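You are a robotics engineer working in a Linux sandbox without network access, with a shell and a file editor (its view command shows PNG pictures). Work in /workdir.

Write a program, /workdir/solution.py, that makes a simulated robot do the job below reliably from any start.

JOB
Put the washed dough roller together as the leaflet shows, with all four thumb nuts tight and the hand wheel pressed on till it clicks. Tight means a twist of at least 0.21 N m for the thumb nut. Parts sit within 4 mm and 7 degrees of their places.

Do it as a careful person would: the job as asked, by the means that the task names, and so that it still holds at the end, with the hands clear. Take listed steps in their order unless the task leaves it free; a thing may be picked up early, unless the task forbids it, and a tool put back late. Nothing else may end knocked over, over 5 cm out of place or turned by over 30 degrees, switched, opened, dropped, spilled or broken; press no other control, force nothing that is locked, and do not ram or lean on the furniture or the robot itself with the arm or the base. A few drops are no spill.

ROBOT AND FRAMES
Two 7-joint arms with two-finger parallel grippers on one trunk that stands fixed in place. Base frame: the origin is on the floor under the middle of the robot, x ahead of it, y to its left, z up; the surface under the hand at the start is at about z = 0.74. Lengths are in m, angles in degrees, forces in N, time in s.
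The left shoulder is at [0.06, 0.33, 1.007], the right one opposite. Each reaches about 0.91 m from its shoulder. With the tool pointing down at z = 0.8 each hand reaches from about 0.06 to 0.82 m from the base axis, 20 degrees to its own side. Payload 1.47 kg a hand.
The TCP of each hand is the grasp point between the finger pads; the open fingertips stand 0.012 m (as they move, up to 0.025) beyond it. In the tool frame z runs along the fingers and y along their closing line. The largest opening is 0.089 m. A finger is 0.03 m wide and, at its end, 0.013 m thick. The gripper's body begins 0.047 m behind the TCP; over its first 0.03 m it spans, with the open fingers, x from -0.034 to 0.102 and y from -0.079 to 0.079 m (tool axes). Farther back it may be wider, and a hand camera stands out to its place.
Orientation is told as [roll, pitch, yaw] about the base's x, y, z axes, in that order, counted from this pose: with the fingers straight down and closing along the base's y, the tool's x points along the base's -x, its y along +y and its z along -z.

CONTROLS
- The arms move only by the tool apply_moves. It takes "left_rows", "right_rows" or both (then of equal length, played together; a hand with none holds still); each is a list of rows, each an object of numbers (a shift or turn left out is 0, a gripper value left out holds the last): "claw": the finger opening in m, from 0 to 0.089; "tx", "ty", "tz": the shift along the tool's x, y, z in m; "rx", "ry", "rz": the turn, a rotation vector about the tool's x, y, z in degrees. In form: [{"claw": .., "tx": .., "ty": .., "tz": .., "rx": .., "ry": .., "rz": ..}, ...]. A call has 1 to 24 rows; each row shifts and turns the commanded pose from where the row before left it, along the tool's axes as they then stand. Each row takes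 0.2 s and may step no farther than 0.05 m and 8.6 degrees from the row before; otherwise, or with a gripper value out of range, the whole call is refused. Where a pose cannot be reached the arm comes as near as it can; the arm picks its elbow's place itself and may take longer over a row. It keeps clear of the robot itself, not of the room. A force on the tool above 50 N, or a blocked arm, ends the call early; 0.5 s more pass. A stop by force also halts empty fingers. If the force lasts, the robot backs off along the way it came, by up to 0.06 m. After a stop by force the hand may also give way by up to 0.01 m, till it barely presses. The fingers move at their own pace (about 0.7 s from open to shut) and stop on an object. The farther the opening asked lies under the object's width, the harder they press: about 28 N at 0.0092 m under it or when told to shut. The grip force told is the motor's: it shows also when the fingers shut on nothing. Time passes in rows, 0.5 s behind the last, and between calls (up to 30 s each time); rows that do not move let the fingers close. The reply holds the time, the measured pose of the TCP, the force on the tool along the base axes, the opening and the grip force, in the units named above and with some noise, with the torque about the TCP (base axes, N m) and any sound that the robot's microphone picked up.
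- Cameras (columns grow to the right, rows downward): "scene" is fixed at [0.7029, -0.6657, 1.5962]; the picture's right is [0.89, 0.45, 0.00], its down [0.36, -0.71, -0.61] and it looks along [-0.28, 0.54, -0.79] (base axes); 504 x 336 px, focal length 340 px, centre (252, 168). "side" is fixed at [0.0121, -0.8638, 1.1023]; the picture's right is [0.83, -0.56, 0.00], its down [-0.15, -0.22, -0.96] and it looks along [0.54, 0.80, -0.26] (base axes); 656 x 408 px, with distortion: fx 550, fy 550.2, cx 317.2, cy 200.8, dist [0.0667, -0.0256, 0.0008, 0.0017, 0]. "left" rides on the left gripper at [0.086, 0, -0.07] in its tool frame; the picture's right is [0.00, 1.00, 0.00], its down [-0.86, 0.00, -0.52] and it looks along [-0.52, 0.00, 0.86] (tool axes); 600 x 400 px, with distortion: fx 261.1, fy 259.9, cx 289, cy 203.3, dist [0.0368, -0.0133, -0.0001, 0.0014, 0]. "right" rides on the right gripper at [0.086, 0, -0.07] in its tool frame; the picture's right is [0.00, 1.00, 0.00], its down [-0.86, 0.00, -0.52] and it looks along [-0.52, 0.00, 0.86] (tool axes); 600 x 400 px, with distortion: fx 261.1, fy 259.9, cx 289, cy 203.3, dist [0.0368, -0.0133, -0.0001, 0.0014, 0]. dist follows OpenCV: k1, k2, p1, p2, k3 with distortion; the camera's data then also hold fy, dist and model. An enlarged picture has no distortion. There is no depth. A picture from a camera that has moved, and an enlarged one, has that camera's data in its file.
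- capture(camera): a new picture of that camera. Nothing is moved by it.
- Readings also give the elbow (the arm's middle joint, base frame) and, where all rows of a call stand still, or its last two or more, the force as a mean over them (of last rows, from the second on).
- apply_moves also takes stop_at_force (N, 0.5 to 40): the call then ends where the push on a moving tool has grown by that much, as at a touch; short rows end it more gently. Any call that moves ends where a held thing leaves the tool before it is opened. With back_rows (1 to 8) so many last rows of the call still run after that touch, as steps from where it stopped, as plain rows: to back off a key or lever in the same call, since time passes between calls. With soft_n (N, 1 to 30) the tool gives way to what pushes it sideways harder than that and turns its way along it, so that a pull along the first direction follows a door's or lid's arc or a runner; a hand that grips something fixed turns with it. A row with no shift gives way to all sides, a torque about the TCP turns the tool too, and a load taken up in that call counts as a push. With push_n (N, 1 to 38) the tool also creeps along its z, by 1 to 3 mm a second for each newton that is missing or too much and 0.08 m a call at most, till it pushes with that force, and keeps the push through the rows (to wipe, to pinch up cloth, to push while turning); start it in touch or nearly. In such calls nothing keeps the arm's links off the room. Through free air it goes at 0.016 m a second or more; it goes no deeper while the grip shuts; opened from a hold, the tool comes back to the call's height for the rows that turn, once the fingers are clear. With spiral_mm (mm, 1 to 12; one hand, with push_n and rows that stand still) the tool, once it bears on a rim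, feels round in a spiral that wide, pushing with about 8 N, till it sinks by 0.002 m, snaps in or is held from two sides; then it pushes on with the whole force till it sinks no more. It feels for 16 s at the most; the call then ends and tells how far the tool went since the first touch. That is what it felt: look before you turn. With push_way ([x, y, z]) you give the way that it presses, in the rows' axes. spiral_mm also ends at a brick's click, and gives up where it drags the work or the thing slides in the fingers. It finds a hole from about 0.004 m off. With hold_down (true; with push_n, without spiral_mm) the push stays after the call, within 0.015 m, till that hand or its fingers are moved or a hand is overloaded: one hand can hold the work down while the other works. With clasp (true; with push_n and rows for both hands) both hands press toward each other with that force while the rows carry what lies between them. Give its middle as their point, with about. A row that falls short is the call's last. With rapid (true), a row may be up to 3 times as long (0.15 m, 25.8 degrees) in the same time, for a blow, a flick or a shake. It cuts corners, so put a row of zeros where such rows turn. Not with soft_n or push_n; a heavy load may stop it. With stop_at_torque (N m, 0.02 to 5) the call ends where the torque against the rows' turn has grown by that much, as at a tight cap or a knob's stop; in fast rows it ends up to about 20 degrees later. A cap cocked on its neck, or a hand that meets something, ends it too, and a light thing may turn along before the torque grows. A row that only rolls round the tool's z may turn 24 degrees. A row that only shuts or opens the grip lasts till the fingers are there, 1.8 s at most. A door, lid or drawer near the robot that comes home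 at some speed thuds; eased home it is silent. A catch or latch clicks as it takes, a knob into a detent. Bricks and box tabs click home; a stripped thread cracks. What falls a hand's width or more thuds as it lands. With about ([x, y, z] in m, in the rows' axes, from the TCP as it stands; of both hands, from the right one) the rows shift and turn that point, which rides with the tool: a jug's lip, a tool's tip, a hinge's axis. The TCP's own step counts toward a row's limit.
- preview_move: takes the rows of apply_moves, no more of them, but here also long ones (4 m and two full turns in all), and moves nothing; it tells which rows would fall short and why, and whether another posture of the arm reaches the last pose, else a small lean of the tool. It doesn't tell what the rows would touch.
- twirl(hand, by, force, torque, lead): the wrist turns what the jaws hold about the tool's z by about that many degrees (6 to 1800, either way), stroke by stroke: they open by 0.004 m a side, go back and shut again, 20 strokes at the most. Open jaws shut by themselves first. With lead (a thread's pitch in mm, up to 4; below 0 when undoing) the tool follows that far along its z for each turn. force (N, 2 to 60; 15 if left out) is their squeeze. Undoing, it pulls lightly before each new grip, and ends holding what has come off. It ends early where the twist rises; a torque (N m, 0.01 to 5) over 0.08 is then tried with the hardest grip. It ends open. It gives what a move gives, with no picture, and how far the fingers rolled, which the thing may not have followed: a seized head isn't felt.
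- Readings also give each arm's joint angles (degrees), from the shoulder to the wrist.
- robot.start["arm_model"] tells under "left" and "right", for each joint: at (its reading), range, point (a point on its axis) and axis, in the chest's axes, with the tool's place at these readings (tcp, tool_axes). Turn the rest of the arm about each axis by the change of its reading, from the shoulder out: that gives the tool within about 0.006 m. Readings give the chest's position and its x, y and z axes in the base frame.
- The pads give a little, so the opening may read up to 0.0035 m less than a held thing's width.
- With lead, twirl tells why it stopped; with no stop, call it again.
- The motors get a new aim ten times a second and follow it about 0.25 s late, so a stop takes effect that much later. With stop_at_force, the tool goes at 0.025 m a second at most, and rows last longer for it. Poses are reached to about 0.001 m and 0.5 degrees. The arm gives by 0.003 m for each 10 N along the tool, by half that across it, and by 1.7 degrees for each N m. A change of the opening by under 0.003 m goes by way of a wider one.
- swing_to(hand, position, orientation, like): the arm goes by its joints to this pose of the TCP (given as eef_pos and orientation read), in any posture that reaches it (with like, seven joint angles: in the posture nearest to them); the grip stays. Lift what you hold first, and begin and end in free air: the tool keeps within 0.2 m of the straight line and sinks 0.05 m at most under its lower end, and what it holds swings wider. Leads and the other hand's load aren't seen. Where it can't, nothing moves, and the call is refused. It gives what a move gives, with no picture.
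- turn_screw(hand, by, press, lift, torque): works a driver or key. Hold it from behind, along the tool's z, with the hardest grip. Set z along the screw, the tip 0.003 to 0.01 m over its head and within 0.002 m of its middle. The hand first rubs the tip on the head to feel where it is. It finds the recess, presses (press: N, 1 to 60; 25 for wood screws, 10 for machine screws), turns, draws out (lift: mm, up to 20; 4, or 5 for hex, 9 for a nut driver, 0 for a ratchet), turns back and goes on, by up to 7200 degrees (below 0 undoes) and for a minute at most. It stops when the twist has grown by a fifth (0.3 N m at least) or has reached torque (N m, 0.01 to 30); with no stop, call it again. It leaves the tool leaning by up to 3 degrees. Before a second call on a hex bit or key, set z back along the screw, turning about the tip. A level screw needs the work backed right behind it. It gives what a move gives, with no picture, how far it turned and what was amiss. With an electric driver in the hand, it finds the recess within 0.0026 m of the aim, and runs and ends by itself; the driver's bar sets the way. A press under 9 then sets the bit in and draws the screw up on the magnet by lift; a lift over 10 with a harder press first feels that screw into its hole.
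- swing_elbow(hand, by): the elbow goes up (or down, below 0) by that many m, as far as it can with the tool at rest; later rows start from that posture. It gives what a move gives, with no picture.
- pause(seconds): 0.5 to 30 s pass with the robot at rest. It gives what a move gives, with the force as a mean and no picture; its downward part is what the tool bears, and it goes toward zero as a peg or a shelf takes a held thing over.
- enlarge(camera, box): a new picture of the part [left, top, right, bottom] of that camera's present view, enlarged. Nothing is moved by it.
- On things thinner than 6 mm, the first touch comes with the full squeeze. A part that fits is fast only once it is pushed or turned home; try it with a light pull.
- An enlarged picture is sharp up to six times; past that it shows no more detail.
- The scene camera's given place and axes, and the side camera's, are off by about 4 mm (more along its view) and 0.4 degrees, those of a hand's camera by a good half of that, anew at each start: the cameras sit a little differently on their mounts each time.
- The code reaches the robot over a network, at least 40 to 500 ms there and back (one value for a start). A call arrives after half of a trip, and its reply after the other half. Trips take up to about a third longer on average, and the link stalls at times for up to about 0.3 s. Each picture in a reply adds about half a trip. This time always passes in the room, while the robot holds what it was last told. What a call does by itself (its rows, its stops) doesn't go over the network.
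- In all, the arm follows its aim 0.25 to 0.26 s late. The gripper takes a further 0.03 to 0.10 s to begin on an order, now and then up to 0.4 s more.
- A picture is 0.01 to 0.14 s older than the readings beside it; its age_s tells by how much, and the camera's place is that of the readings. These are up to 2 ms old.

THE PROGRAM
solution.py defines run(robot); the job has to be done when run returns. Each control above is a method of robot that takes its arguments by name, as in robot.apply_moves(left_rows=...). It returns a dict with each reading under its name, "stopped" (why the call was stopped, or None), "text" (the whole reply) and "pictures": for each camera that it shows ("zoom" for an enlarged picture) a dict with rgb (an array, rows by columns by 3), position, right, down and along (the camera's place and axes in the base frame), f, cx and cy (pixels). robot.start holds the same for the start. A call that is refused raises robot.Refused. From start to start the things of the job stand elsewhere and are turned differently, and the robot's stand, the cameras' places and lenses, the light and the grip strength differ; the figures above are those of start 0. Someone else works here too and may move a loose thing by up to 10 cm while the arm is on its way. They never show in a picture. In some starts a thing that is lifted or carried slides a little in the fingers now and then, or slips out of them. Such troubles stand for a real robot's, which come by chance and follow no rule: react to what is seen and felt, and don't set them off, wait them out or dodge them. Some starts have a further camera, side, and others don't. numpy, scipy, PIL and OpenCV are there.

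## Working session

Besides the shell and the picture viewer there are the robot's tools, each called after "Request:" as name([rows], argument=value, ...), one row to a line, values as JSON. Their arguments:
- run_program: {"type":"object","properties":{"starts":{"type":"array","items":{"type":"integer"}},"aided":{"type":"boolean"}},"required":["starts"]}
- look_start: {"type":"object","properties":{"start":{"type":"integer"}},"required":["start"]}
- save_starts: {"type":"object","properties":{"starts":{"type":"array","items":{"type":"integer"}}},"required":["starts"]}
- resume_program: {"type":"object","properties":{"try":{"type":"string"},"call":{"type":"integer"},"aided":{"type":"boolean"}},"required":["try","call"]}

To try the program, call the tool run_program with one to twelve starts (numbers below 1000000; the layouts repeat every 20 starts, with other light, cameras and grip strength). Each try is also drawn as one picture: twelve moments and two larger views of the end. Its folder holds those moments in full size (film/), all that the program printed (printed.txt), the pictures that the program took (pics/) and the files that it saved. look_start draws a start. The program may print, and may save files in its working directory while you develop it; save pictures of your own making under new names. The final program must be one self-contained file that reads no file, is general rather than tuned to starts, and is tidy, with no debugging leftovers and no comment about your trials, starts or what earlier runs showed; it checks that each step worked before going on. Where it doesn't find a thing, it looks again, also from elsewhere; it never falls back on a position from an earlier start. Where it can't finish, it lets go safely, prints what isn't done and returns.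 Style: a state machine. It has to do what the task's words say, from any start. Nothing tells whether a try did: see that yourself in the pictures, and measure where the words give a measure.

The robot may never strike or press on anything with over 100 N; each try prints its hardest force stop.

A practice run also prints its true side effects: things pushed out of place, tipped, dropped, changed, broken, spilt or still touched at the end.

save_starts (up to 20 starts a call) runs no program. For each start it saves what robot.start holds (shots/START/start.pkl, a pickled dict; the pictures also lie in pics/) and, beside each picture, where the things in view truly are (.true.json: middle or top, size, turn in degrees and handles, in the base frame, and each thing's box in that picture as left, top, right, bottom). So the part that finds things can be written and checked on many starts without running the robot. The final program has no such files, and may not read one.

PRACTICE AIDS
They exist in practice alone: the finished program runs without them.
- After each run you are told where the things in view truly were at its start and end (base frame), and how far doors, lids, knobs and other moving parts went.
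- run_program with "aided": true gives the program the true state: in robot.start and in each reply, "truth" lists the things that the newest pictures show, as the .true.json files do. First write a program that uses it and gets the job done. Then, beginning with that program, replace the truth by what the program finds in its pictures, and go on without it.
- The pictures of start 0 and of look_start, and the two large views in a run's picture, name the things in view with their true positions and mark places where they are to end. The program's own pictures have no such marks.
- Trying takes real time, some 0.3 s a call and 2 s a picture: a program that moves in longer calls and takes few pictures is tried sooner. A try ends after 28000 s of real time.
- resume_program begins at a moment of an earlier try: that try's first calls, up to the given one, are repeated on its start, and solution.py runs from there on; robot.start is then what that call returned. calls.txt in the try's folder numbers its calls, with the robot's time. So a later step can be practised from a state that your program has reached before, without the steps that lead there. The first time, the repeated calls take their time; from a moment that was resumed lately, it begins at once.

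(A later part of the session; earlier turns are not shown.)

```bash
                if found.support > 0.15 and (np.array(apart(found.at, thing.at)) < (0.0035, 6)).all():
                    break
            else:
                raise Trouble(f"the {step.kind.name} is not in its seat")
        finally:
            scene.loose.remove(thing)
        scene.fitted.append(step)
        self.todo.remove(step)
        self.troubles = 0
        for arm in self.arms:
            arm.shunned = []
        return State.CHOOSE

    def set_down(self):
        """Puts the part on the planned lay-by; after trouble, back where it came from or on any lay-by."""
        arm, planned = self.arm, not self.goal.step
        if not planned:
            planner = Planner(self.arms, self.scene, self.part)
            spots = [on_table(self.part.at)] + ([] if self.part.kind.grips is ROLLER_GRIPS else planner.lay_bys())
            self.goal = min(spots, key=lambda spot: planner.stance(arm, spot, self.grip, RELEASE_ROOM).cost
                            + (spot is not spots[0]))
        self.take_aim()
        self.travel(arm, moved(self.aim.tool, self.goal.waiting))
        if not arm.move(moved(self.aim.tool, 0.01 * Z), step=0.01, stop_at_force=3):
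            arm.move(moved(self.aim.tool, -0.012 * Z), step=0.002, stop_at_force=3)
        self.check_hold()
        self.part.at = arm.now @ inverse(self.grip.at)
        self.scene.loose.insert(0, self.part)
        self.let_go()
        return State.CHOOSE if planned else State.RECOVER

    def recover(self):
        """Leaves the hands empty and raised, for a new survey."""
        arm = self.arm
        if self.grip:
            arm.move(moved(arm.now, (TABLE - arm.now[2, 3]) * Z), step=0.004, stop_at_force=3)
            arm.fingers(min(self.grip.width + 0.012, WIDEST))
            self.grip = None
        arm.move(*(arm.pulled_in(moved(arm.now, share * max(TABLE + 0.27 - arm.now[2, 3], 0.01) * Z))
                   for share in (0.25, 0.5, 0.75, 1)), step=0.02)
        return State.SURVEY if self.troubles <= MOST_TROUBLES else State.FINISH

    def finish(self):
        self.travel(self.arm, self.home(self.arm))
        return State.END


def red_middle(views):
    """About how far to the left the base's red plate lies."""
    chart = Chart(views, (0.2, -0.4), (0.8, 0.5), 0.005)
    red = cv2.blur(chart.colour(RED, TABLE + PLATE_TOP), (31, 31))
    return chart.places(np.unravel_index(red.argmax(), red.shape)[::-1])[1] if red.max() > 0.15 else 0.0


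def run(robot):
    Assembly(robot).run()
E
cat > dev/off.py <<'E'
"""offline helpers: load a survey, draw overlays"""
import pickle,time,glob,sys,types,os,json
open('/workdir/dev/all.py','w').write(''.join(open(f).read() for f in sorted(glob.glob('/workdir/src/[0-9]*.py'))))
exec(compile(open('/workdir/dev/all.py').read(),'/workdir/dev/all.py','exec'))
from PIL import Image
np.set_printoptions(suppress=True,precision=2,linewidth=170)
KINDS={k.name:k for k in (BASE,FRAME,STEEL_ROLLER,WOODEN_ROLLER,GAP_BLOCK,TOP_BLOCK,FEED_TABLE,BAR,NUT,WHEEL)}; KINDS['roller base']=BASE
def load(path):
    d=pickle.load(open(path,'rb'))
    rb=types.SimpleNamespace(start=d['start'])
    arms={h:Arm(rb,h) for h in ('left','right')}; views=[]; truth={}
    for h,p,rd,tr in d['views']:
        arms[h].read(rd); views.append(View(arms[h].camera,p))
        for t in tr or []: truth[(t['name'],tuple(t['centre']))]=t
    for t in d['start'].get('truth',[]): truth[(t['name'],tuple(t['centre']))]=t
    return arms,views,list(truth.values())
def true_pose(t):
    k=KINDS[t['name']]; c=np.array(t['centre']); yaw=t['yaw']
    if k in(STEEL_ROLLER,WOODEN_ROLLER,WHEEL): yaw=-90+((yaw+90)%180-90)
    T=turn(Z,yaw); return k,moved(T,c-T[:3,:3]@k.shape.middle)
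def overlay(v,items,scale=1):
    im=cv2.resize(v.rgb,None,fx=scale,fy=scale,interpolation=cv2.INTER_CUBIC)
    for sh,T in items:
        m=Marks(v,sh,T,[o for o in items if o[1] is not T],.002,2000)
        if m.count>=8:
            pl,w=m.match(np.zeros(m.count),0)
            for u,ww in zip((m.pixels+.5)*scale-.5,w/np.maximum(m.weights,.01)): cv2.circle(im,(int(u[0]*16),int(u[1]*16)),14,(0,255,255) if ww>.3 else (255,0,255),-1,cv2.LINE_AA,4)
    return im
def sheet(ims,cols,path='/workdir/dev/v.png'):
    h=max(i.shape[0] for i in ims); w=max(i.shape[1] for i in ims)
    out=np.zeros((h*-(-len(ims)//cols),w*cols,3),np.uint8)
    for k,i in enumerate(ims): out[k//cols*h:k//cols*h+i.shape[0],k%cols*w:k%cols*w+i.shape[1]]=i
    Image.fromarray(out).save(path)
def relief_image(r,s=4): return cv2.applyColorMap((np.sqrt(r.heights[::s,::s]/3000).clip(0,1)*255).astype(np.uint8),cv2.COLORMAP_TURBO)[...,::-1].copy()
SURVEY_FILES=sorted(glob.glob('/workdir/runs/009*/survey.pkl'))
E
cat > dev/t_scene.py <<'E'
exec(open('/workdir/dev/off.py').read())
import resource
ims=[]
for path in SURVEY_FILES[int(sys.argv[1]):int(sys.argv[2])]:
    arms,views,truth=load(path); tp=[true_pose(t) for t in truth]; views+=[a.camera.first for a in arms.values()]
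    t0=time.process_time(); sc=Scene(); sc.read(views,collections.Counter(s.kind for s in LEAFLET))
    out=[]
    for th in [sc.base]+sc.loose:
        d=min((th.middle-carry(T,k.shape.middle) for k,T in tp if k is th.kind),key=np.linalg.norm)*1000
        out.append(f'{th.kind.name[:7]} {np.linalg.norm(d[:2]):.1f}/{d[2]:.0f}')
    print(path[-22:-11],round(time.process_time()-t0,1),'s red',round(red_middle(views[-2:])-sc.base.at[1,3],3),'front %.3f'%sc.front,len(sc.loose),', '.join(out),resource.getrusage(0).ru_maxrss//1000)
    im=relief_image(sc.relief()); im[:,int(sc.front*250)]=255
    for p in sc.clearings(list(arms.values()),.025): cv2.circle(im,tuple((sc.ground.cells(p)//4).tolist()),4,(255,255,255),-1)
    ims.append(im); sc.reliefs={}
    pickle.dump((sc.base.at,[(t.kind.name,t.at,t.exact) for t in sc.loose],sc.ground.heights,sc.front),open(path.replace('survey','scene'),'wb'))
sheet(ims,5,f'/workdir/dev/v{sys.argv[1]}.png')
E
export OMP_NUM_THREADS=1; python dev/t_scene.py 0 5 > /tmp/a.txt 2>&1 & python dev/t_scene.py 5 10 > /tmp/b.txt 2>&1; wait; cat /tmp/a.txt /tmp/b.txt
```

```text
009_start10 19.8 s red -0.03 front 0.401 17 base 0.5/-1, side fr 0.4/1, side fr 0.3/1, steel r 0.7/-1, feed ta 0.3/-0, feed ta 0.7/0, wooden  0.4/-1, top bar 1.7/-1, top bar 0.3/-1, hand wh 10.0/-0, thumb n 275.2/-2, thumb n 2.7/3, thumb n 104.0/-9, thumb n 142.4/-2, gap blo 4.3/2, gap blo 1.8/0, top blo 6.1/0, top blo 0.5/0 208
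009_start11 20.3 s red 0.004 front 0.298 17 base 0.6/-0, side fr 0.4/1, side fr 0.6/1, steel r 1.4/-1, feed ta 0.3/0, feed ta 0.5/0, wooden  0.7/-0, top bar 0.2/-0, top bar 0.1/-0, hand wh 10.2/-0, thumb n 150.1/0, thumb n 295.3/-9, thumb n 3.3/0, thumb n 286.0/-9, gap blo 0.5/0, gap blo 3.2/0, top blo 2.8/4, top blo 1.9/0 241
009_start12 21.2 s red -0.008 front 0.298 17 base 0.4/-1, side fr 0.2/1, side fr 0.2/1, steel r 1.2/-0, feed ta 0.2/-0, feed ta 0.1/-0, wooden  0.3/-1, top bar 0.5/-0, top bar 0.3/-1, hand wh 11.2/-0, thumb n 361.4/0, thumb n 4.9/0, thumb n 154.7/0, thumb n 55.5/0, gap blo 1.7/0, gap blo 2.3/-1, top blo 0.5/0, top blo 1.5/0 263
009_start15 23.9 s red -0.003 front 0.251 17 base 0.2/-0, side fr 0.1/0, side fr 0.3/0, steel r 1.2/-1, feed ta 0.3/-0, feed ta 0.9/-0, wooden  0.7/-1, top bar 0.6/-1, top bar 0.8/-1, hand wh 11.0/-0, thumb n 1.1/0, thumb n 368.0/0, thumb n 197.1/0, thumb n 7.5/0, gap blo 2.1/0, gap blo 0.5/0, top blo 1.8/-1, top blo 1.1/0 282
009_start18 22.9 s red -0.029 front 0.251 17 base 0.7/-0, side fr 0.4/0, side fr 0.2/1, steel r 1.4/-0, feed ta 0.4/0, feed ta 0.6/-0, wooden  0.8/-1, top bar 0.8/-1, top bar 0.3/-1, hand wh 11.4/-0, thumb n 150.4/0, thumb n 2.1/0, thumb n 157.2/9, thumb n 118.6/0, gap blo 1.6/0, gap blo 2.5/0, top blo 1.6/0, top blo 1.6/0 294
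009_start19 27.0 s red -0.031 front 0.200 17 base 0.2/-0, side fr 0.0/1, side fr 0.1/1, steel r 0.6/0, feed ta 0.2/0, feed ta 0.5/0, wooden  0.4/-0, top bar 0.8/-0, top bar 0.6/-0, hand wh 10.5/-0, thumb n 122.6/-4, thumb n 1.2/0, thumb n 412.8/-9, thumb n 763.7/-5, gap blo 0.5/0, gap blo 0.5/0, top blo 1.5/-1, top blo 4.4/-1 214
/009_start4 21.7 s red -0.029 front 0.251 17 base 0.4/-0, side fr 0.0/1, side fr 0.1/1, steel r 0.8/0, feed ta 0.4/0, feed ta 0.5/1, wooden  0.7/-0, top bar 1.0/-0, top bar 0.3/-0, hand wh 9.8/-0, thumb n 2.2/1, thumb n 234.2/5, thumb n 164.5/0, thumb n 2.5/0, gap blo 1.5/0, gap blo 1.5/2, top blo 1.6/0, top blo 0.6/0 246
/009_start6 23.8 s red 0.005 front 0.251 17 base 0.3/-0, side fr 0.3/1, side fr 0.4/1, steel r 1.3/-0, feed ta 0.4/0, feed ta 0.5/0, wooden  0.8/-1, top bar 0.5/-0, top bar 0.3/-1, hand wh 11.4/-0, thumb n 1.4/0, thumb n 3.3/0, thumb n 384.3/0, thumb n 374.7/0, gap blo 2.0/0, gap blo 1.7/0, top blo 2.5/0, top blo 0.6/-1 263
/009_start7 21.2 s red -0.03 front 0.298 17 base 0.4/-0, side fr 0.2/0, side fr 0.4/0, steel r 0.4/-0, feed ta 0.3/-1, feed ta 0.2/-0, wooden  0.4/-1, top bar 0.8/-1, top bar 0.4/-1, hand wh 11.7/-0, thumb n 361.4/9, thumb n 4.0/0, thumb n 287.0/0, thumb n 293.7/0, gap blo 0.9/0, gap blo 0.6/0, top blo 1.4/0, top blo 0.9/0 276
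/009_start8 21.9 s red 0.005 front 0.251 17 base 0.2/-0, side fr 0.2/0, side fr 0.3/1, steel r 0.8/-1, feed ta 0.4/-0, feed ta 0.3/-0, wooden  0.6/-1, top bar 0.5/-1, top bar 0.1/-1, hand wh 11.3/-0, thumb n 1.8/0, thumb n 154.5/0, thumb n 100.2/5, thumb n 2.5/0, gap blo 1.1/0, gap blo 2.1/8, top blo 1.1/0, top blo 0.5/0 297
```

```bash
cd /workdir && wc -l src/*.py && cat build.sh && cat src/00_head.py src/10_shapes.py
```

```text
  109 src/00_head.py
  130 src/10_shapes.py
  226 src/11_parts.py
  123 src/20_arm.py
  136 src/30_camera.py
  176 src/32_fit.py
  153 src/34_find.py
   65 src/36_relief.py
  180 src/40_scene.py
  128 src/45_plan.py
  402 src/50_job.py
 1828 total
#!/bin/bash
# build.sh [extra files...] : src/*.py (+ extras) -> solution.py
cd /workdir; cat src/[0-9]*.py "$@" > solution.py; python -m py_compile solution.py && wc -l solution.py
"""Assembles the dough roller with two arms, guided by the hand cameras and by touch."""
import collections
import enum
import functools
import itertools
from dataclasses import dataclass

import cv2
import numpy as np
from scipy import ndimage
from scipy.spatial import ConvexHull
from scipy.spatial.transform import Rotation

X, Y, Z = np.eye(3)
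SIGNS = (-1, 1)


# ------------------------------------------------------------------ poses (4 x 4 matrices)

def pose(place=(0, 0, 0), axes=None):
    result = np.eye(4)
    result[:3, 3] = place
    if axes is not None:
        result[:3, :3] = axes
    return result


def shift(x=0.0, y=0.0, z=0.0):
    return pose((x, y, z))


def rotation(vector):
    return cv2.Rodrigues(np.asarray(vector, float))[0]


def turn(axis, degrees):
    return pose(axes=rotation(axis * np.radians(degrees)))


def rotation_vector(axes):
    return Rotation.from_matrix(axes).as_rotvec()


def inverse(at):
    return pose(-at[:3, :3].T @ at[:3, 3], at[:3, :3].T)


def carry(at, points):
    return np.asarray(points) @ at[:3, :3].T + at[:3, 3]


def moved(at, by):
    return pose(by) @ at


def nudge(at, twist):
    """The pose shifted by twist[:3] and turned about its own origin by twist[3:], in base axes."""
    return pose(at[:3, 3] + twist[:3], rotation(twist[3:]) @ at[:3, :3])


def twist_between(start, end):
    return np.r_[end[:3, 3] - start[:3, 3], rotation_vector(end[:3, :3] @ start[:3, :3].T)]


def apart(first, second):
    """Distance in m and angle in degrees between two poses."""
    twist = twist_between(first, second)
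    return np.linalg.norm(twist[:3]), np.degrees(np.linalg.norm(twist[3:]))


def heading(at):
    return np.degrees(np.arctan2(at[1, 0], at[0, 0]))


def unit(vector):
    return vector / np.maximum(np.linalg.norm(vector, axis=-1, keepdims=True), 1e-12)


def turns(axis, step):
    return [turn(axis, degrees) for degrees in range(0, 360, step)]


def products(first, second):
    return [one @ other for one in first for other in second]


def wrapped(degrees):
    return (degrees + 180) % 360 - 180


POINTING_DOWN = turn(Y, 180)


def tool_pose(place, orientation):
    axes = Rotation.from_euler("xyz", orientation, degrees=True).as_matrix()
    return pose(place, axes) @ POINTING_DOWN




def upright_tool(place, yaw, lean=(0, 0, 0)):
    return pose(place, rotation(lean)) @ turn(Z, yaw) @ POINTING_DOWN


def lean_and_yaw(tool):
    """Splits a tool's orientation into a lean from the vertical (a rotation vector) and a yaw in degrees."""
    axis = np.array([tool[1, 2], -tool[0, 2], 0.0])
    lean = unit(axis) * np.arctan2(np.linalg.norm(axis), -tool[2, 2])
    return lean, heading(rotation(-lean) @ -tool[:3, :3])


# ------------------------------------------------------------------ shapes

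HOLE, RED, GREEN, YELLOW, BLUE, ORANGE, WOOD, PLAIN, BLACK = range(9)


class Solid:
    """A convex body: its corners, its planes (n . p + d <= 0 inside) and its edges."""

    def __init__(self, corners, colour=PLAIN):
        corners = np.array(corners, float)
        hull = ConvexHull(corners)
        self.colour = colour
        self.corners = corners[hull.vertices]
        _, first, face = np.unique(np.round(hull.equations, 5) + 0.0, axis=0,
                                   return_index=True, return_inverse=True)
        self.planes = hull.equations[first]
        self.edges = []
        for i, neighbours in enumerate(hull.neighbors):
            for k, j in enumerate(neighbours):
                if i < j and face[i] != face[j]:
                    start, end = corners[np.delete(hull.simplices[i], k)]
                    self.edges.append((start, end, self.planes[face[i], :3], self.planes[face[j], :3]))
        self.middle, self.half = (corners.min(0) + corners.max(0)) / 2, np.ptp(corners, axis=0) / 2
        self.radius = np.linalg.norm(corners - self.middle, axis=1).max()

    def gap(self, points):
        """A lower bound on each point's distance from the body; below zero inside it."""
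        return (points @ self.planes[:, :3].T + self.planes[:, 3]).max(-1)

    def skin(self, spacing):
        """Points spread over the surface."""
        axes = [middle + np.linspace(-half, half, 2 + int(2 * half / spacing))
                for middle, half in zip(self.middle, self.half)]
        grid = np.stack(np.meshgrid(*axes), -1).reshape(-1, 3)
        grid = grid[np.abs(self.gap(grid)) < spacing / 2]
        for _ in range(2):
            gaps = grid @ self.planes[:, :3].T + self.planes[:, 3]
            grid = grid - gaps.max(1)[:, None] * self.planes[gaps.argmax(1), :3]
        return np.vstack([grid, self.corners])

    def entry(self, eye, targets):
        """How far along each line from the eye to its target the body begins (inf if it is missed)."""
        ways, to_middle = targets - eye, self.middle - eye
        result = np.full(len(ways), np.inf)
        near = (ways @ to_middle) ** 2 > (to_middle @ to_middle - self.radius ** 2) * (ways * ways).sum(1)
        if near.any():
            rate = ways[near] @ self.planes[:, :3].T
            rate[np.abs(rate) < 1e-12] = 1e-12
            crossing = -(self.planes[:, :3] @ eye + self.planes[:, 3]) / rate
            enter = np.where(rate < 0, crossing, -np.inf).max(1)
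            leave = np.where(rate > 0, crossing, np.inf).min(1)
            result[near] = np.where((enter < leave) & (enter > 0), enter, np.inf)
        return result


def span(half):
    return -half, half


def box(xs, ys, zs, colour=PLAIN):
    return Solid(list(itertools.product(xs, ys, zs)), colour)


def prism(outline, top):
    return Solid([(x, y, z) for x, y in outline for z in (TABLE, top)])


def circle(axis, middle, radius, sides):
    angles = (np.arange(sides) + 0.5) * 2 * np.pi / sides
    first, second = np.roll(axis, 1), np.roll(axis, 2)
    return middle + radius * (np.outer(np.cos(angles), first) + np.outer(np.sin(angles), second))


def lathed(axis, profile, colour=PLAIN, through=(0, 0, 0)):
    """A convex body of revolution; the profile lists (place along the axis, radius)."""
    sides = 40 if max(radius for _, radius in profile) > 0.012 else 20
    return Solid(np.vstack([circle(axis, through + axis * along, radius, sides)
                            for along, radius in profile]), colour)


class Shape:
    """A thing made of solids, with points along its edges and round the mouths of its holes."""

    def __init__(self, solids, holes=(), spacing=0.002):
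        self.solids = solids
        self.corners = np.vstack([solid.corners for solid in solids])
        self.middle, self.half = (self.corners.min(0) + self.corners.max(0)) / 2, np.ptp(self.corners, axis=0) / 2
        self.holes, self.spacing = holes, spacing

    def edges(self):
        """For each point on an edge: its place, the edge's direction, the two faces' normals, and its colour."""
        rows, colours = [], []
        for solid in self.solids:
            own = []
            for start, end, first, second in solid.edges:
                count = max(1, round(np.linalg.norm(end - start) / self.spacing))
                for share in (np.arange(count) + 0.5) / count:
                    own.append((start + share * (end - start), unit(end - start), first, second))
            own = np.array(own)
            free = np.ones(len(own), bool)
            for other, (out, back) in itertools.product(self.solids, ((2, 3), (3, 2))):
                if other is not solid:
                    free &= other.gap(own[:, 0] + 2e-4 * own[:, out] - 1e-4 * own[:, back]) > 0
            rows.extend(own[free])
            colours += [solid.colour] * free.sum()
        for axis, middle, radius in self.holes:
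            for point in circle(np.abs(axis), np.array(middle), radius, 16):
                inward = unit(middle - point)
                rows.append((point, np.cross(axis, inward), axis, inward))
                colours.append(HOLE)
        return (*np.array(rows).transpose(1, 0, 2), np.array(colours))

    @property
    def points(self):
        return self.edges[0]

    def outline(self, eye):
        """The points, directions and colours of the contours and of the sharp edges that face the eye."""
        points, tangents, first, second, colours = self.edges
        toward, sharp = unit(eye - points), (first * second).sum(1) < 0.6
        first, second = (toward * first).sum(1), (toward * second).sum(1)
        shown = (first * second < 0) | (sharp & (first > 0) & (second > 0))
        shown &= (colours != HOLE) | (first > 0.2)
        return points[shown], tangents[shown], colours[shown]

    def entry(self, eye, targets):
        return np.min([solid.entry(eye, targets) for solid in self.solids], 0)
```

```bash
cd /workdir && cat src/11_parts.py src/20_arm.py
```

```text
# ------------------------------------------------------------------ the hand

CAMERA_MOUNT = shift(0.0858, 0, -0.07) @ turn(Y, -31.1) @ turn(Z, 90)
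WIDEST = 0.089


def fingertip(opening):
    """How far the fingertips stand beyond the TCP: they swing on an arc."""
    return np.sqrt(0.055 ** 2 - (opening / 2 - 0.009) ** 2) - 0.030


@functools.lru_cache(maxsize=None)
def hand_shape(opening_mm):
    """The hand in the tool frame: two fingers, their two links, the housing, then the rest up to the wrist."""
    pad, tip = opening_mm / 2000, fingertip(opening_mm / 1000)
    solids = [box(span(0.015), (j * pad, j * (pad + 0.013)), (tip - 0.042, tip)) for j in SIGNS]
    link = [(pad, tip - 0.042), (pad + 0.016, tip - 0.042), (pad + 0.032, tip - 0.060),
            (pad + 0.026, tip - 0.070), (0.3 * pad + 0.012, -0.050)]
    solids += [Solid([(x, j * y, z) for x in span(0.014) for y, z in link]) for j in SIGNS]
    housing = [(i * x, j * 0.052, z) for i in SIGNS for j in SIGNS for x, z in ((0.026, -0.047), (0.039, -0.155))]
    camera = carry(CAMERA_MOUNT, list(itertools.product(span(0.014), span(0.014), (-0.026, 0.002))))
    strut = [(x, y, z + dz) for x, z in ((0.035, -0.125), (0.085, -0.092)) for y in span(0.006) for dz in span(0.006)]
    solids += [Solid(housing), box(span(0.008), span(0.087), (-0.095, -0.045)),
               box((-0.058, -0.030), span(0.018), (-0.123, -0.083)), Solid(camera), Solid(strut),
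               lathed(Z, [(-0.155, 0.048), (-0.19, 0.048), (-0.21, 0.075), (-0.31, 0.075)])]
    return Shape(solids)


def hand_at(opening):
    return hand_shape(round(1000 * opening))


@functools.lru_cache(maxsize=64)
def hand_skin(*hands):
    """Points on the fingers, and points on the rest, of a hand that goes through these openings."""
    fingers = [solid.skin(0.004) for hand in hands for solid in hand.solids[:2]]
    rest = [solid.skin(0.007) for hand in hands for solid in hand.solids[2:4]]
    rest += [solid.skin(0.007) for solid in hands[0].solids[4:-1]] + [hands[0].solids[-1].skin(0.016)]
    return np.vstack(fingers), np.vstack(rest)


# ------------------------------------------------------------------ the parts
# When a part is fitted, its x runs along the rollers, toward the hand wheel, and its z is up.

TABLE, BOARD_TOP = 0.740, 0.749
PLATE_TOP = 0.012
FRAME_X, ROD_Y, ROD_TOP = 0.085, 0.036, 0.162
PEG_X, PEG_Y, PEG_SHOULDER, PEG_TOP = 0.050, 0.054, 0.064, 0.074
FRAME_HEIGHT, SLOT_FLOOR, SLOT_HALF = 0.1226, 0.032, 0.009


def base_shape():
    solids = [box(span(0.110), span(0.070), (0, PLATE_TOP), RED)]
    for i, j in itertools.product(SIGNS, SIGNS):
        rod, peg = (i * FRAME_X, j * ROD_Y, 0), (i * PEG_X, j * PEG_Y, 0)
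        solids += [lathed(Z, [(PLATE_TOP, 0.004), (ROD_TOP - 0.005, 0.004), (ROD_TOP, 0.002)], through=rod),
                   lathed(Z, [(PLATE_TOP, 0.007), (PEG_SHOULDER, 0.007)], through=peg),
                   lathed(Z, [(PEG_SHOULDER, 0.0035), (PEG_TOP - 0.003, 0.0035), (PEG_TOP, 0.002)], through=peg)]
    return Shape(solids, spacing=0.004)


def frame_shape():
    cheek = [(SLOT_HALF, SLOT_FLOOR), (0.048, SLOT_FLOOR), (0.048, FRAME_HEIGHT),
             (SLOT_HALF + 0.004, FRAME_HEIGHT), (SLOT_HALF, FRAME_HEIGHT - 0.004)]
    solids = [box(span(0.010), span(0.048), (0, SLOT_FLOOR))]
    solids += [Solid([(x, j * y, z) for x in span(0.010) for y, z in cheek]) for j in SIGNS]
    return Shape(solids, [(Z, (0, j * ROD_Y, FRAME_HEIGHT), 0.005) for j in SIGNS], spacing=0.003)


def roller_shape(colour, with_stub):
    solids = [lathed(X, [(-0.068, 0.020), (0.068, 0.020)], colour)]
    solids += [lathed(X, [(i * 0.068, 0.008), (i * 0.097, 0.008)]) for i in SIGNS]
    if with_stub:
        solids.append(lathed(X, [(0.097, 0.006), (0.114, 0.006), (0.1175, 0.0035)]))
    return Shape(solids, spacing=0.003)


def block_shape(height, colour):
    half = height / 2
    core = [(x, j * y, k * z) for x in span(0.010) for j in SIGNS for k in SIGNS
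            for y, z in ((0.008, half - 0.003), (0.0055, half))]
    solids = [Solid(core, colour), box(span(0.0125), span(0.008), span(half - 0.004), colour)]
    solids += [box((i * 0.0125, i * 0.014), span(0.014), span(half - 0.003), colour) for i in SIGNS]
    return Shape(solids, spacing=0.0015)


def feed_table_shape():
    solids = [box(span(0.066), span(0.029), (0, 0.009), GREEN)]
    solids += [box((i * 0.060, i * 0.066), span(0.029), (0.009, 0.0255), GREEN) for i in SIGNS]
    return Shape(solids, [(Z, (i * PEG_X, 0, 0.009), 0.0045) for i in SIGNS], spacing=0.003)


def bar_shape():
    return Shape([box(span(0.010), span(0.048), span(0.005))],
                 [(k * Z, (0, j * ROD_Y, k * 0.005), 0.005) for j in SIGNS for k in SIGNS])


def nut_shape():
    return Shape([lathed(Z, [(0.004, 0.015), (0.015, 0.015)], BLACK), lathed(Z, [(0, 0.009), (0.004, 0.009)], BLACK)],
                 [(Z, (0, 0, 0.015), 0.004), (-Z, (0, 0, 0), 0.004)])


def wheel_shape():
    return Shape([lathed(X, [(-0.0062, 0.026), (0.007, 0.026)], BLACK),
                  lathed(X, [(-0.0183, 0.011), (-0.0062, 0.011)], BLACK),
                  lathed(X, [(0.007, 0.0055), (0.031, 0.0055), (0.033, 0.004)], RED, through=(0, 0, 0.017))])


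@dataclass(eq=False)
class Grip:
    """The tool's pose on a part, the width between the pads, and how little this grip is liked."""
    at: np.ndarray
    width: float
    cost: float = 0.0

    @functools.lru_cache(maxsize=4096)
    def fouls(self, shape, opening):
        """Whether the hand, opened that far, would be in the way of the part itself."""
        points = carry(inverse(self.at), shape.points)
        return any(solid.gap(points).min() < 0.001 for solid in hand_at(opening).solids[:6])


def pinch(middle, across, width, depths, tilts, cost=0.0):
    """Grips from above that close along `across`, with the fingertips some depth past `middle`."""
    grips = []
    for (rank, depth), tilt, side in itertools.product(enumerate(depths), tilts, SIGNS):
        along = rotation(across * np.radians(tilt)) @ -Z
        axes = np.array([np.cross(side * across, along), side * across, along]).T
        at = pose(np.array(middle) + (depth - fingertip(width)) * along, axes)
        grips.append(Grip(at, width, cost + 0.6 * rank + min(abs(tilt), 60) / 40))
    return grips


@dataclass(eq=False)
class Kind:
    """A kind of part: the turns that leave it the same, the ways it can lie (the usual one first), its grips.

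    Small parts are found as a patch of their colour, of radius `patch`; the others by their outline.
    """
    name: str
    shape: Shape
    symmetries: list
    rests: list
    grips: list
    patch: float = 0.0

    def bulk(self):
        """The room that the part may take up while it is not known which way it faces."""
        middle, half = self.shape.middle, self.shape.half
        radius = np.linalg.norm((self.shape.corners - middle)[:, :2], axis=1).max() + 0.002
        return Shape([lathed(Z, [(-half[2], radius), (half[2] + 0.003, radius)], through=middle)])

    def orientations(self):
        """Two batches of orientations, unlike in looks, to start a fit from: those of rest, then all others."""
        alike = [UPRIGHT] if self is WHEEL else self.symmetries
        anyhow = [pose(axes=axes) for axes in Rotation.random(2500, random_state=0).as_matrix()]
        batches, taken = [], np.zeros((1, 16))
        for batch in (products(turns(Z, 30), self.rests), anyhow):
            batches.append([])
            for turned in batch:
                if (taken @ turned.ravel()).max() < 2 + 2 * np.cos(np.radians(26)):
                    batches[-1].append(turned)
                    taken = np.vstack([taken, *((turned @ same).ravel() for same in alike)])
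        return batches


SLIGHT, STEEP = (0, -10, 10, -20, 20), (0, -10, 10, -20, 20, -30, 30, -45, 45, -60, 60)
ASLANT = (-30, 30, -45, 45, -60, 60)
UPRIGHT, ON_SIDE, ON_END, OVERTURNED = np.eye(4), turn(X, 90), turn(Y, -90), turn(X, 180)
HALF_TURNS = turns(Z, 180)
FLIPS = products(HALF_TURNS, turns(X, 180))
ROLLER_GRIPS = [grip for x in (0, -0.012, 0.012, -0.024, 0.024)
                for grip in pinch((x, 0, 0), Y, 0.040, (0.014, 0.009), SLIGHT, cost=abs(x) * 50)]
BLOCK_GRIPS = (pinch((0, 0, 0), X, 0.028, (0.004, 0.001, -0.002), STEEP)
               + pinch((0, 0, 0), Y, 0.028, (0.003, 0.0), STEEP, cost=1.0))

BASE = Kind("base", base_shape(), HALF_TURNS, [UPRIGHT], [])
FRAME = Kind("side frame", frame_shape(), HALF_TURNS, [UPRIGHT, ON_END, ON_SIDE],
             pinch((0, 0.025, 0.095), X, 0.020, (0.010, 0.002), STEEP)
             + pinch((0, 0.0285, 0.085), Y, 0.039, (0.001, -0.003), ASLANT, cost=2.0))
STEEL_ROLLER = Kind("steel roller", roller_shape(PLAIN, True), turns(X, 15), [UPRIGHT], ROLLER_GRIPS)
WOODEN_ROLLER = Kind("wooden roller", roller_shape(ORANGE, False), products(HALF_TURNS, turns(X, 15)), [UPRIGHT],
                     ROLLER_GRIPS)
GAP_BLOCK = Kind("gap block", block_shape(0.032, YELLOW), FLIPS, [UPRIGHT, ON_SIDE, ON_END], BLOCK_GRIPS, 0.014)
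TOP_BLOCK = Kind("top block", block_shape(0.026, BLUE), FLIPS, [UPRIGHT, ON_SIDE, ON_END], BLOCK_GRIPS, 0.013)
FEED_TABLE = Kind("feed table", feed_table_shape(), HALF_TURNS, [UPRIGHT, ON_SIDE, OVERTURNED],
                  [grip for y in (-0.014, 0.014, -0.019, 0.019)
                   for grip in pinch((0.063, y, 0.018), X, 0.006, (0.005, 0.002), STEEP, cost=abs(y) * 50)]
                  + pinch((0, 0, 0.0045), Y, 0.058, (0.002,), SLIGHT, cost=1.5))
BAR = Kind("top bar", bar_shape(), FLIPS, [UPRIGHT, ON_END], pinch((0, 0, 0), X, 0.020, (0.003, 0.001), STEEP))
NUT = Kind("thumb nut", nut_shape(), turns(Z, 15), [UPRIGHT, OVERTURNED, ON_SIDE],
           pinch((0, 0, 0.0095), Y, 0.030, (0.006, 0.004), (0,))
           + pinch((0, 0, 0.0095), Y, 0.030, (0.003, 0.0), (10, 20, 30, 45), cost=1.0), 0.015)
WHEEL = Kind("hand wheel", wheel_shape(), turns(X, 15), [UPRIGHT, ON_END],
             pinch((0.001, 0, 0), Y, 0.052, (0.010, 0.005), STEEP), 0.022)


@dataclass(eq=False)
class Step:
    """A part's seat on the base, and the way out of it.

    Coming in along that way, the part first meets something at `entry` and slides on easily up to `short`.
    """
    kind: Kind
    seat: np.ndarray
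    entry: float
    short: float = 0.0
    out: tuple = (0, 0, 1)


THREAD_LENGTH, THREAD_PITCH = 0.0075, 0.00125
LEAFLET = [
    *(Step(FRAME, shift(i * FRAME_X, 0, 0.014), 0.148) for i in SIGNS),
    Step(STEEL_ROLLER, shift(0, 0, 0.054), 0.091),
    *(Step(GAP_BLOCK, shift(i * FRAME_X, 0, 0.078), 0.075) for i in SIGNS),
    *(Step(FEED_TABLE, shift(0, j * PEG_Y, PEG_SHOULDER), 0.010) for j in SIGNS),
    Step(WOODEN_ROLLER, shift(0, 0, 0.1015), 0.043),
    *(Step(TOP_BLOCK, shift(i * FRAME_X, 0, 0.122), 0.028) for i in SIGNS),
    *(Step(BAR, shift(i * FRAME_X, 0, 0.142), 0.025) for i in SIGNS),
    *(Step(NUT, shift(i * FRAME_X, j * ROD_Y, 0.147), 0.015, THREAD_LENGTH) for i in SIGNS for j in SIGNS),
    Step(WHEEL, shift(0.1155, 0, 0.054), 0.021, 0.005, (1, 0, 0)),
]


# ------------------------------------------------------------------ arms

class Trouble(Exception):
    """A step did not work out; the state machine decides what follows."""


class Dropped(Trouble):
    """The held part has left the fingers."""


class Arm:
    """One arm: where it is, where it can go, and the calls that move it."""

    def __init__(self, robot, side):
        self.robot, self.side = robot, side
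        self.sign = 1 if side == "left" else -1
        model = robot.start["arm_model"][side]
        points, tcp, along = np.array(model["point"]), np.array(model["tcp"]), np.array(model["tool_axes"][2])
        self.shoulder = points[1] + robot.start["chest position"]
        self.length = np.linalg.norm(points[3] - points[1]) + np.linalg.norm(points[4] - points[3])
        self.wrist_behind = (tcp - points[5]) @ along
        self.wrist_aside = np.linalg.norm(tcp - points[5] - self.wrist_behind * along)
        self.shunned, self.heard = [], ""
        self.read(robot.start)
        self.camera = Camera(self)

    def read(self, reply):
        self.reply = reply
        self.heard += reply.get("heard") or ""
        self.now = tool_pose(reply[self.side + "_eef_pos"], reply[self.side + "_orientation"])
        self.width = reply[self.side + "_width"]
        self.force = np.array(reply.get(self.side + "_mean force", reply[self.side + "_wrist_force"]))
        self.torque = np.array(reply[self.side + "_ft_torque"])
        self.roll = self.sign * reply[self.side + "_joint angles"][6]

    def bearing(self, tool):
        return np.degrees(np.arctan2(tool[1, 3] - self.shoulder[1], tool[0, 3] - self.shoulder[0]))

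    def roll_for(self, tool):
        """About where the last joint stands at this pose, in degrees from its middle, counted like a yaw."""
        return wrapped(lean_and_yaw(tool)[1] - self.bearing(tool) - 180)

    def slack(self, tool):
        """How much longer the arm is than this pose needs."""
        to_hand = tool[:3, 3] - self.wrist_behind * tool[:3, 2] - self.shoulder
        along = to_hand @ tool[:3, 2]
        stretch = np.hypot(np.linalg.norm(to_hand - along * tool[:3, 2]) - self.wrist_aside, along)
        return min(self.length - stretch, stretch - 0.12)

    def strain(self, tool):
        """How little the arm likes this pose; infinite if it is out of reach or has failed before."""
        slack = self.slack(tool)
        roll = abs(self.roll_for(tool)) if slack > 0.012 else np.inf
        if roll > 145 or any((np.array(apart(tool, other)) < (0.012, 12)).all() for other in self.shunned):
            return np.inf
        return (roll / 145) ** 4 + max(0.0, 0.05 - slack) * 30

    def pulled_in(self, tool):
        """The pose, drawn level toward the shoulder as far as it takes to reach it."""
        way = (self.shoulder - tool[:3, 3]) * (1, 1, 0)
        for _ in range(60):
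            if self.slack(tool) > 0.01 or way @ way < 0.1:
                break
            tool = moved(tool, 0.005 * unit(way))
        return tool

    def between(self, start, goal, step, degrees=8.0):
        """Poses from start to goal, turning the way round that the last joint allows."""
        (lean, yaw), (goal_lean, goal_yaw) = lean_and_yaw(start), lean_and_yaw(goal)
        roll = self.roll_for(start)
        if apart(start, self.now)[1] < 5:
            roll = self.roll + wrapped(roll - self.roll)
        spin = wrapped(goal_yaw - yaw)
        if abs(spin) > 10:
            spin = self.roll_for(goal) - roll + self.bearing(goal) - self.bearing(start)
        way = goal[:3, 3] - start[:3, 3]
        angle = np.hypot(spin, np.degrees(np.linalg.norm(goal_lean - lean)))
        count = max(1, int(np.ceil(max(np.linalg.norm(way) / step, angle / degrees) - 1e-6)))
        return [upright_tool(start[:3, 3] + share * way, yaw + share * spin, lean + share * (goal_lean - lean))
                for share in np.arange(1, count + 1) / count]

    def rows_through(self, goals, step, degrees=8.0):
        poses = [self.now]
        for goal in goals:
            poses += self.between(poses[-1], goal, step, degrees)
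        changes = [inverse(first) @ second for first, second in zip(poses, poses[1:])]
        return [dict(zip(("tx", "ty", "tz", "rx", "ry", "rz"),
                         np.r_[change[:3, 3], np.degrees(rotation_vector(change[:3, :3]))].tolist()))
                for change in changes]

    def can_follow(self, *goals):
        rows = self.rows_through(goals, 0.4, 90)
        return "fall short" not in self.robot.preview_move(**{self.side + "_rows": rows})["text"]

    def play(self, rows, **options):
        """Sends rows; returns why they were stopped, or None."""
        for first in range(0, len(rows), 24):
            self.read(self.robot.apply_moves(**{self.side + "_rows": rows[first:first + 24]}, **options))
            if self.reply["stopped"]:
                break
        return self.reply["stopped"]

    def move(self, *goals, step=0.04, claw=None, **options):
        """Goes through the goals in straight lines and comes to rest; returns why it was stopped, or None."""
        rows = self.rows_through(goals, step)
        if claw is not None:
            rows[0]["claw"] = float(claw)
        return self.play(rows + [{"tx": 0.0}] * 2, **options)

    def settle(self, goal, within=0.0006):
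        """Corrects the aim until the measured pose is the goal."""
        for _ in range(4):
            distance, angle = apart(self.now, goal)
            if distance < within and angle < 0.4:
                break
            gain = 1.0 if distance > 0.0015 else 0.7
            if self.move(nudge(self.now, gain * twist_between(self.now, goal))):
                break

    def fingers(self, opening):
        self.play([{"claw": float(opening)}])
```

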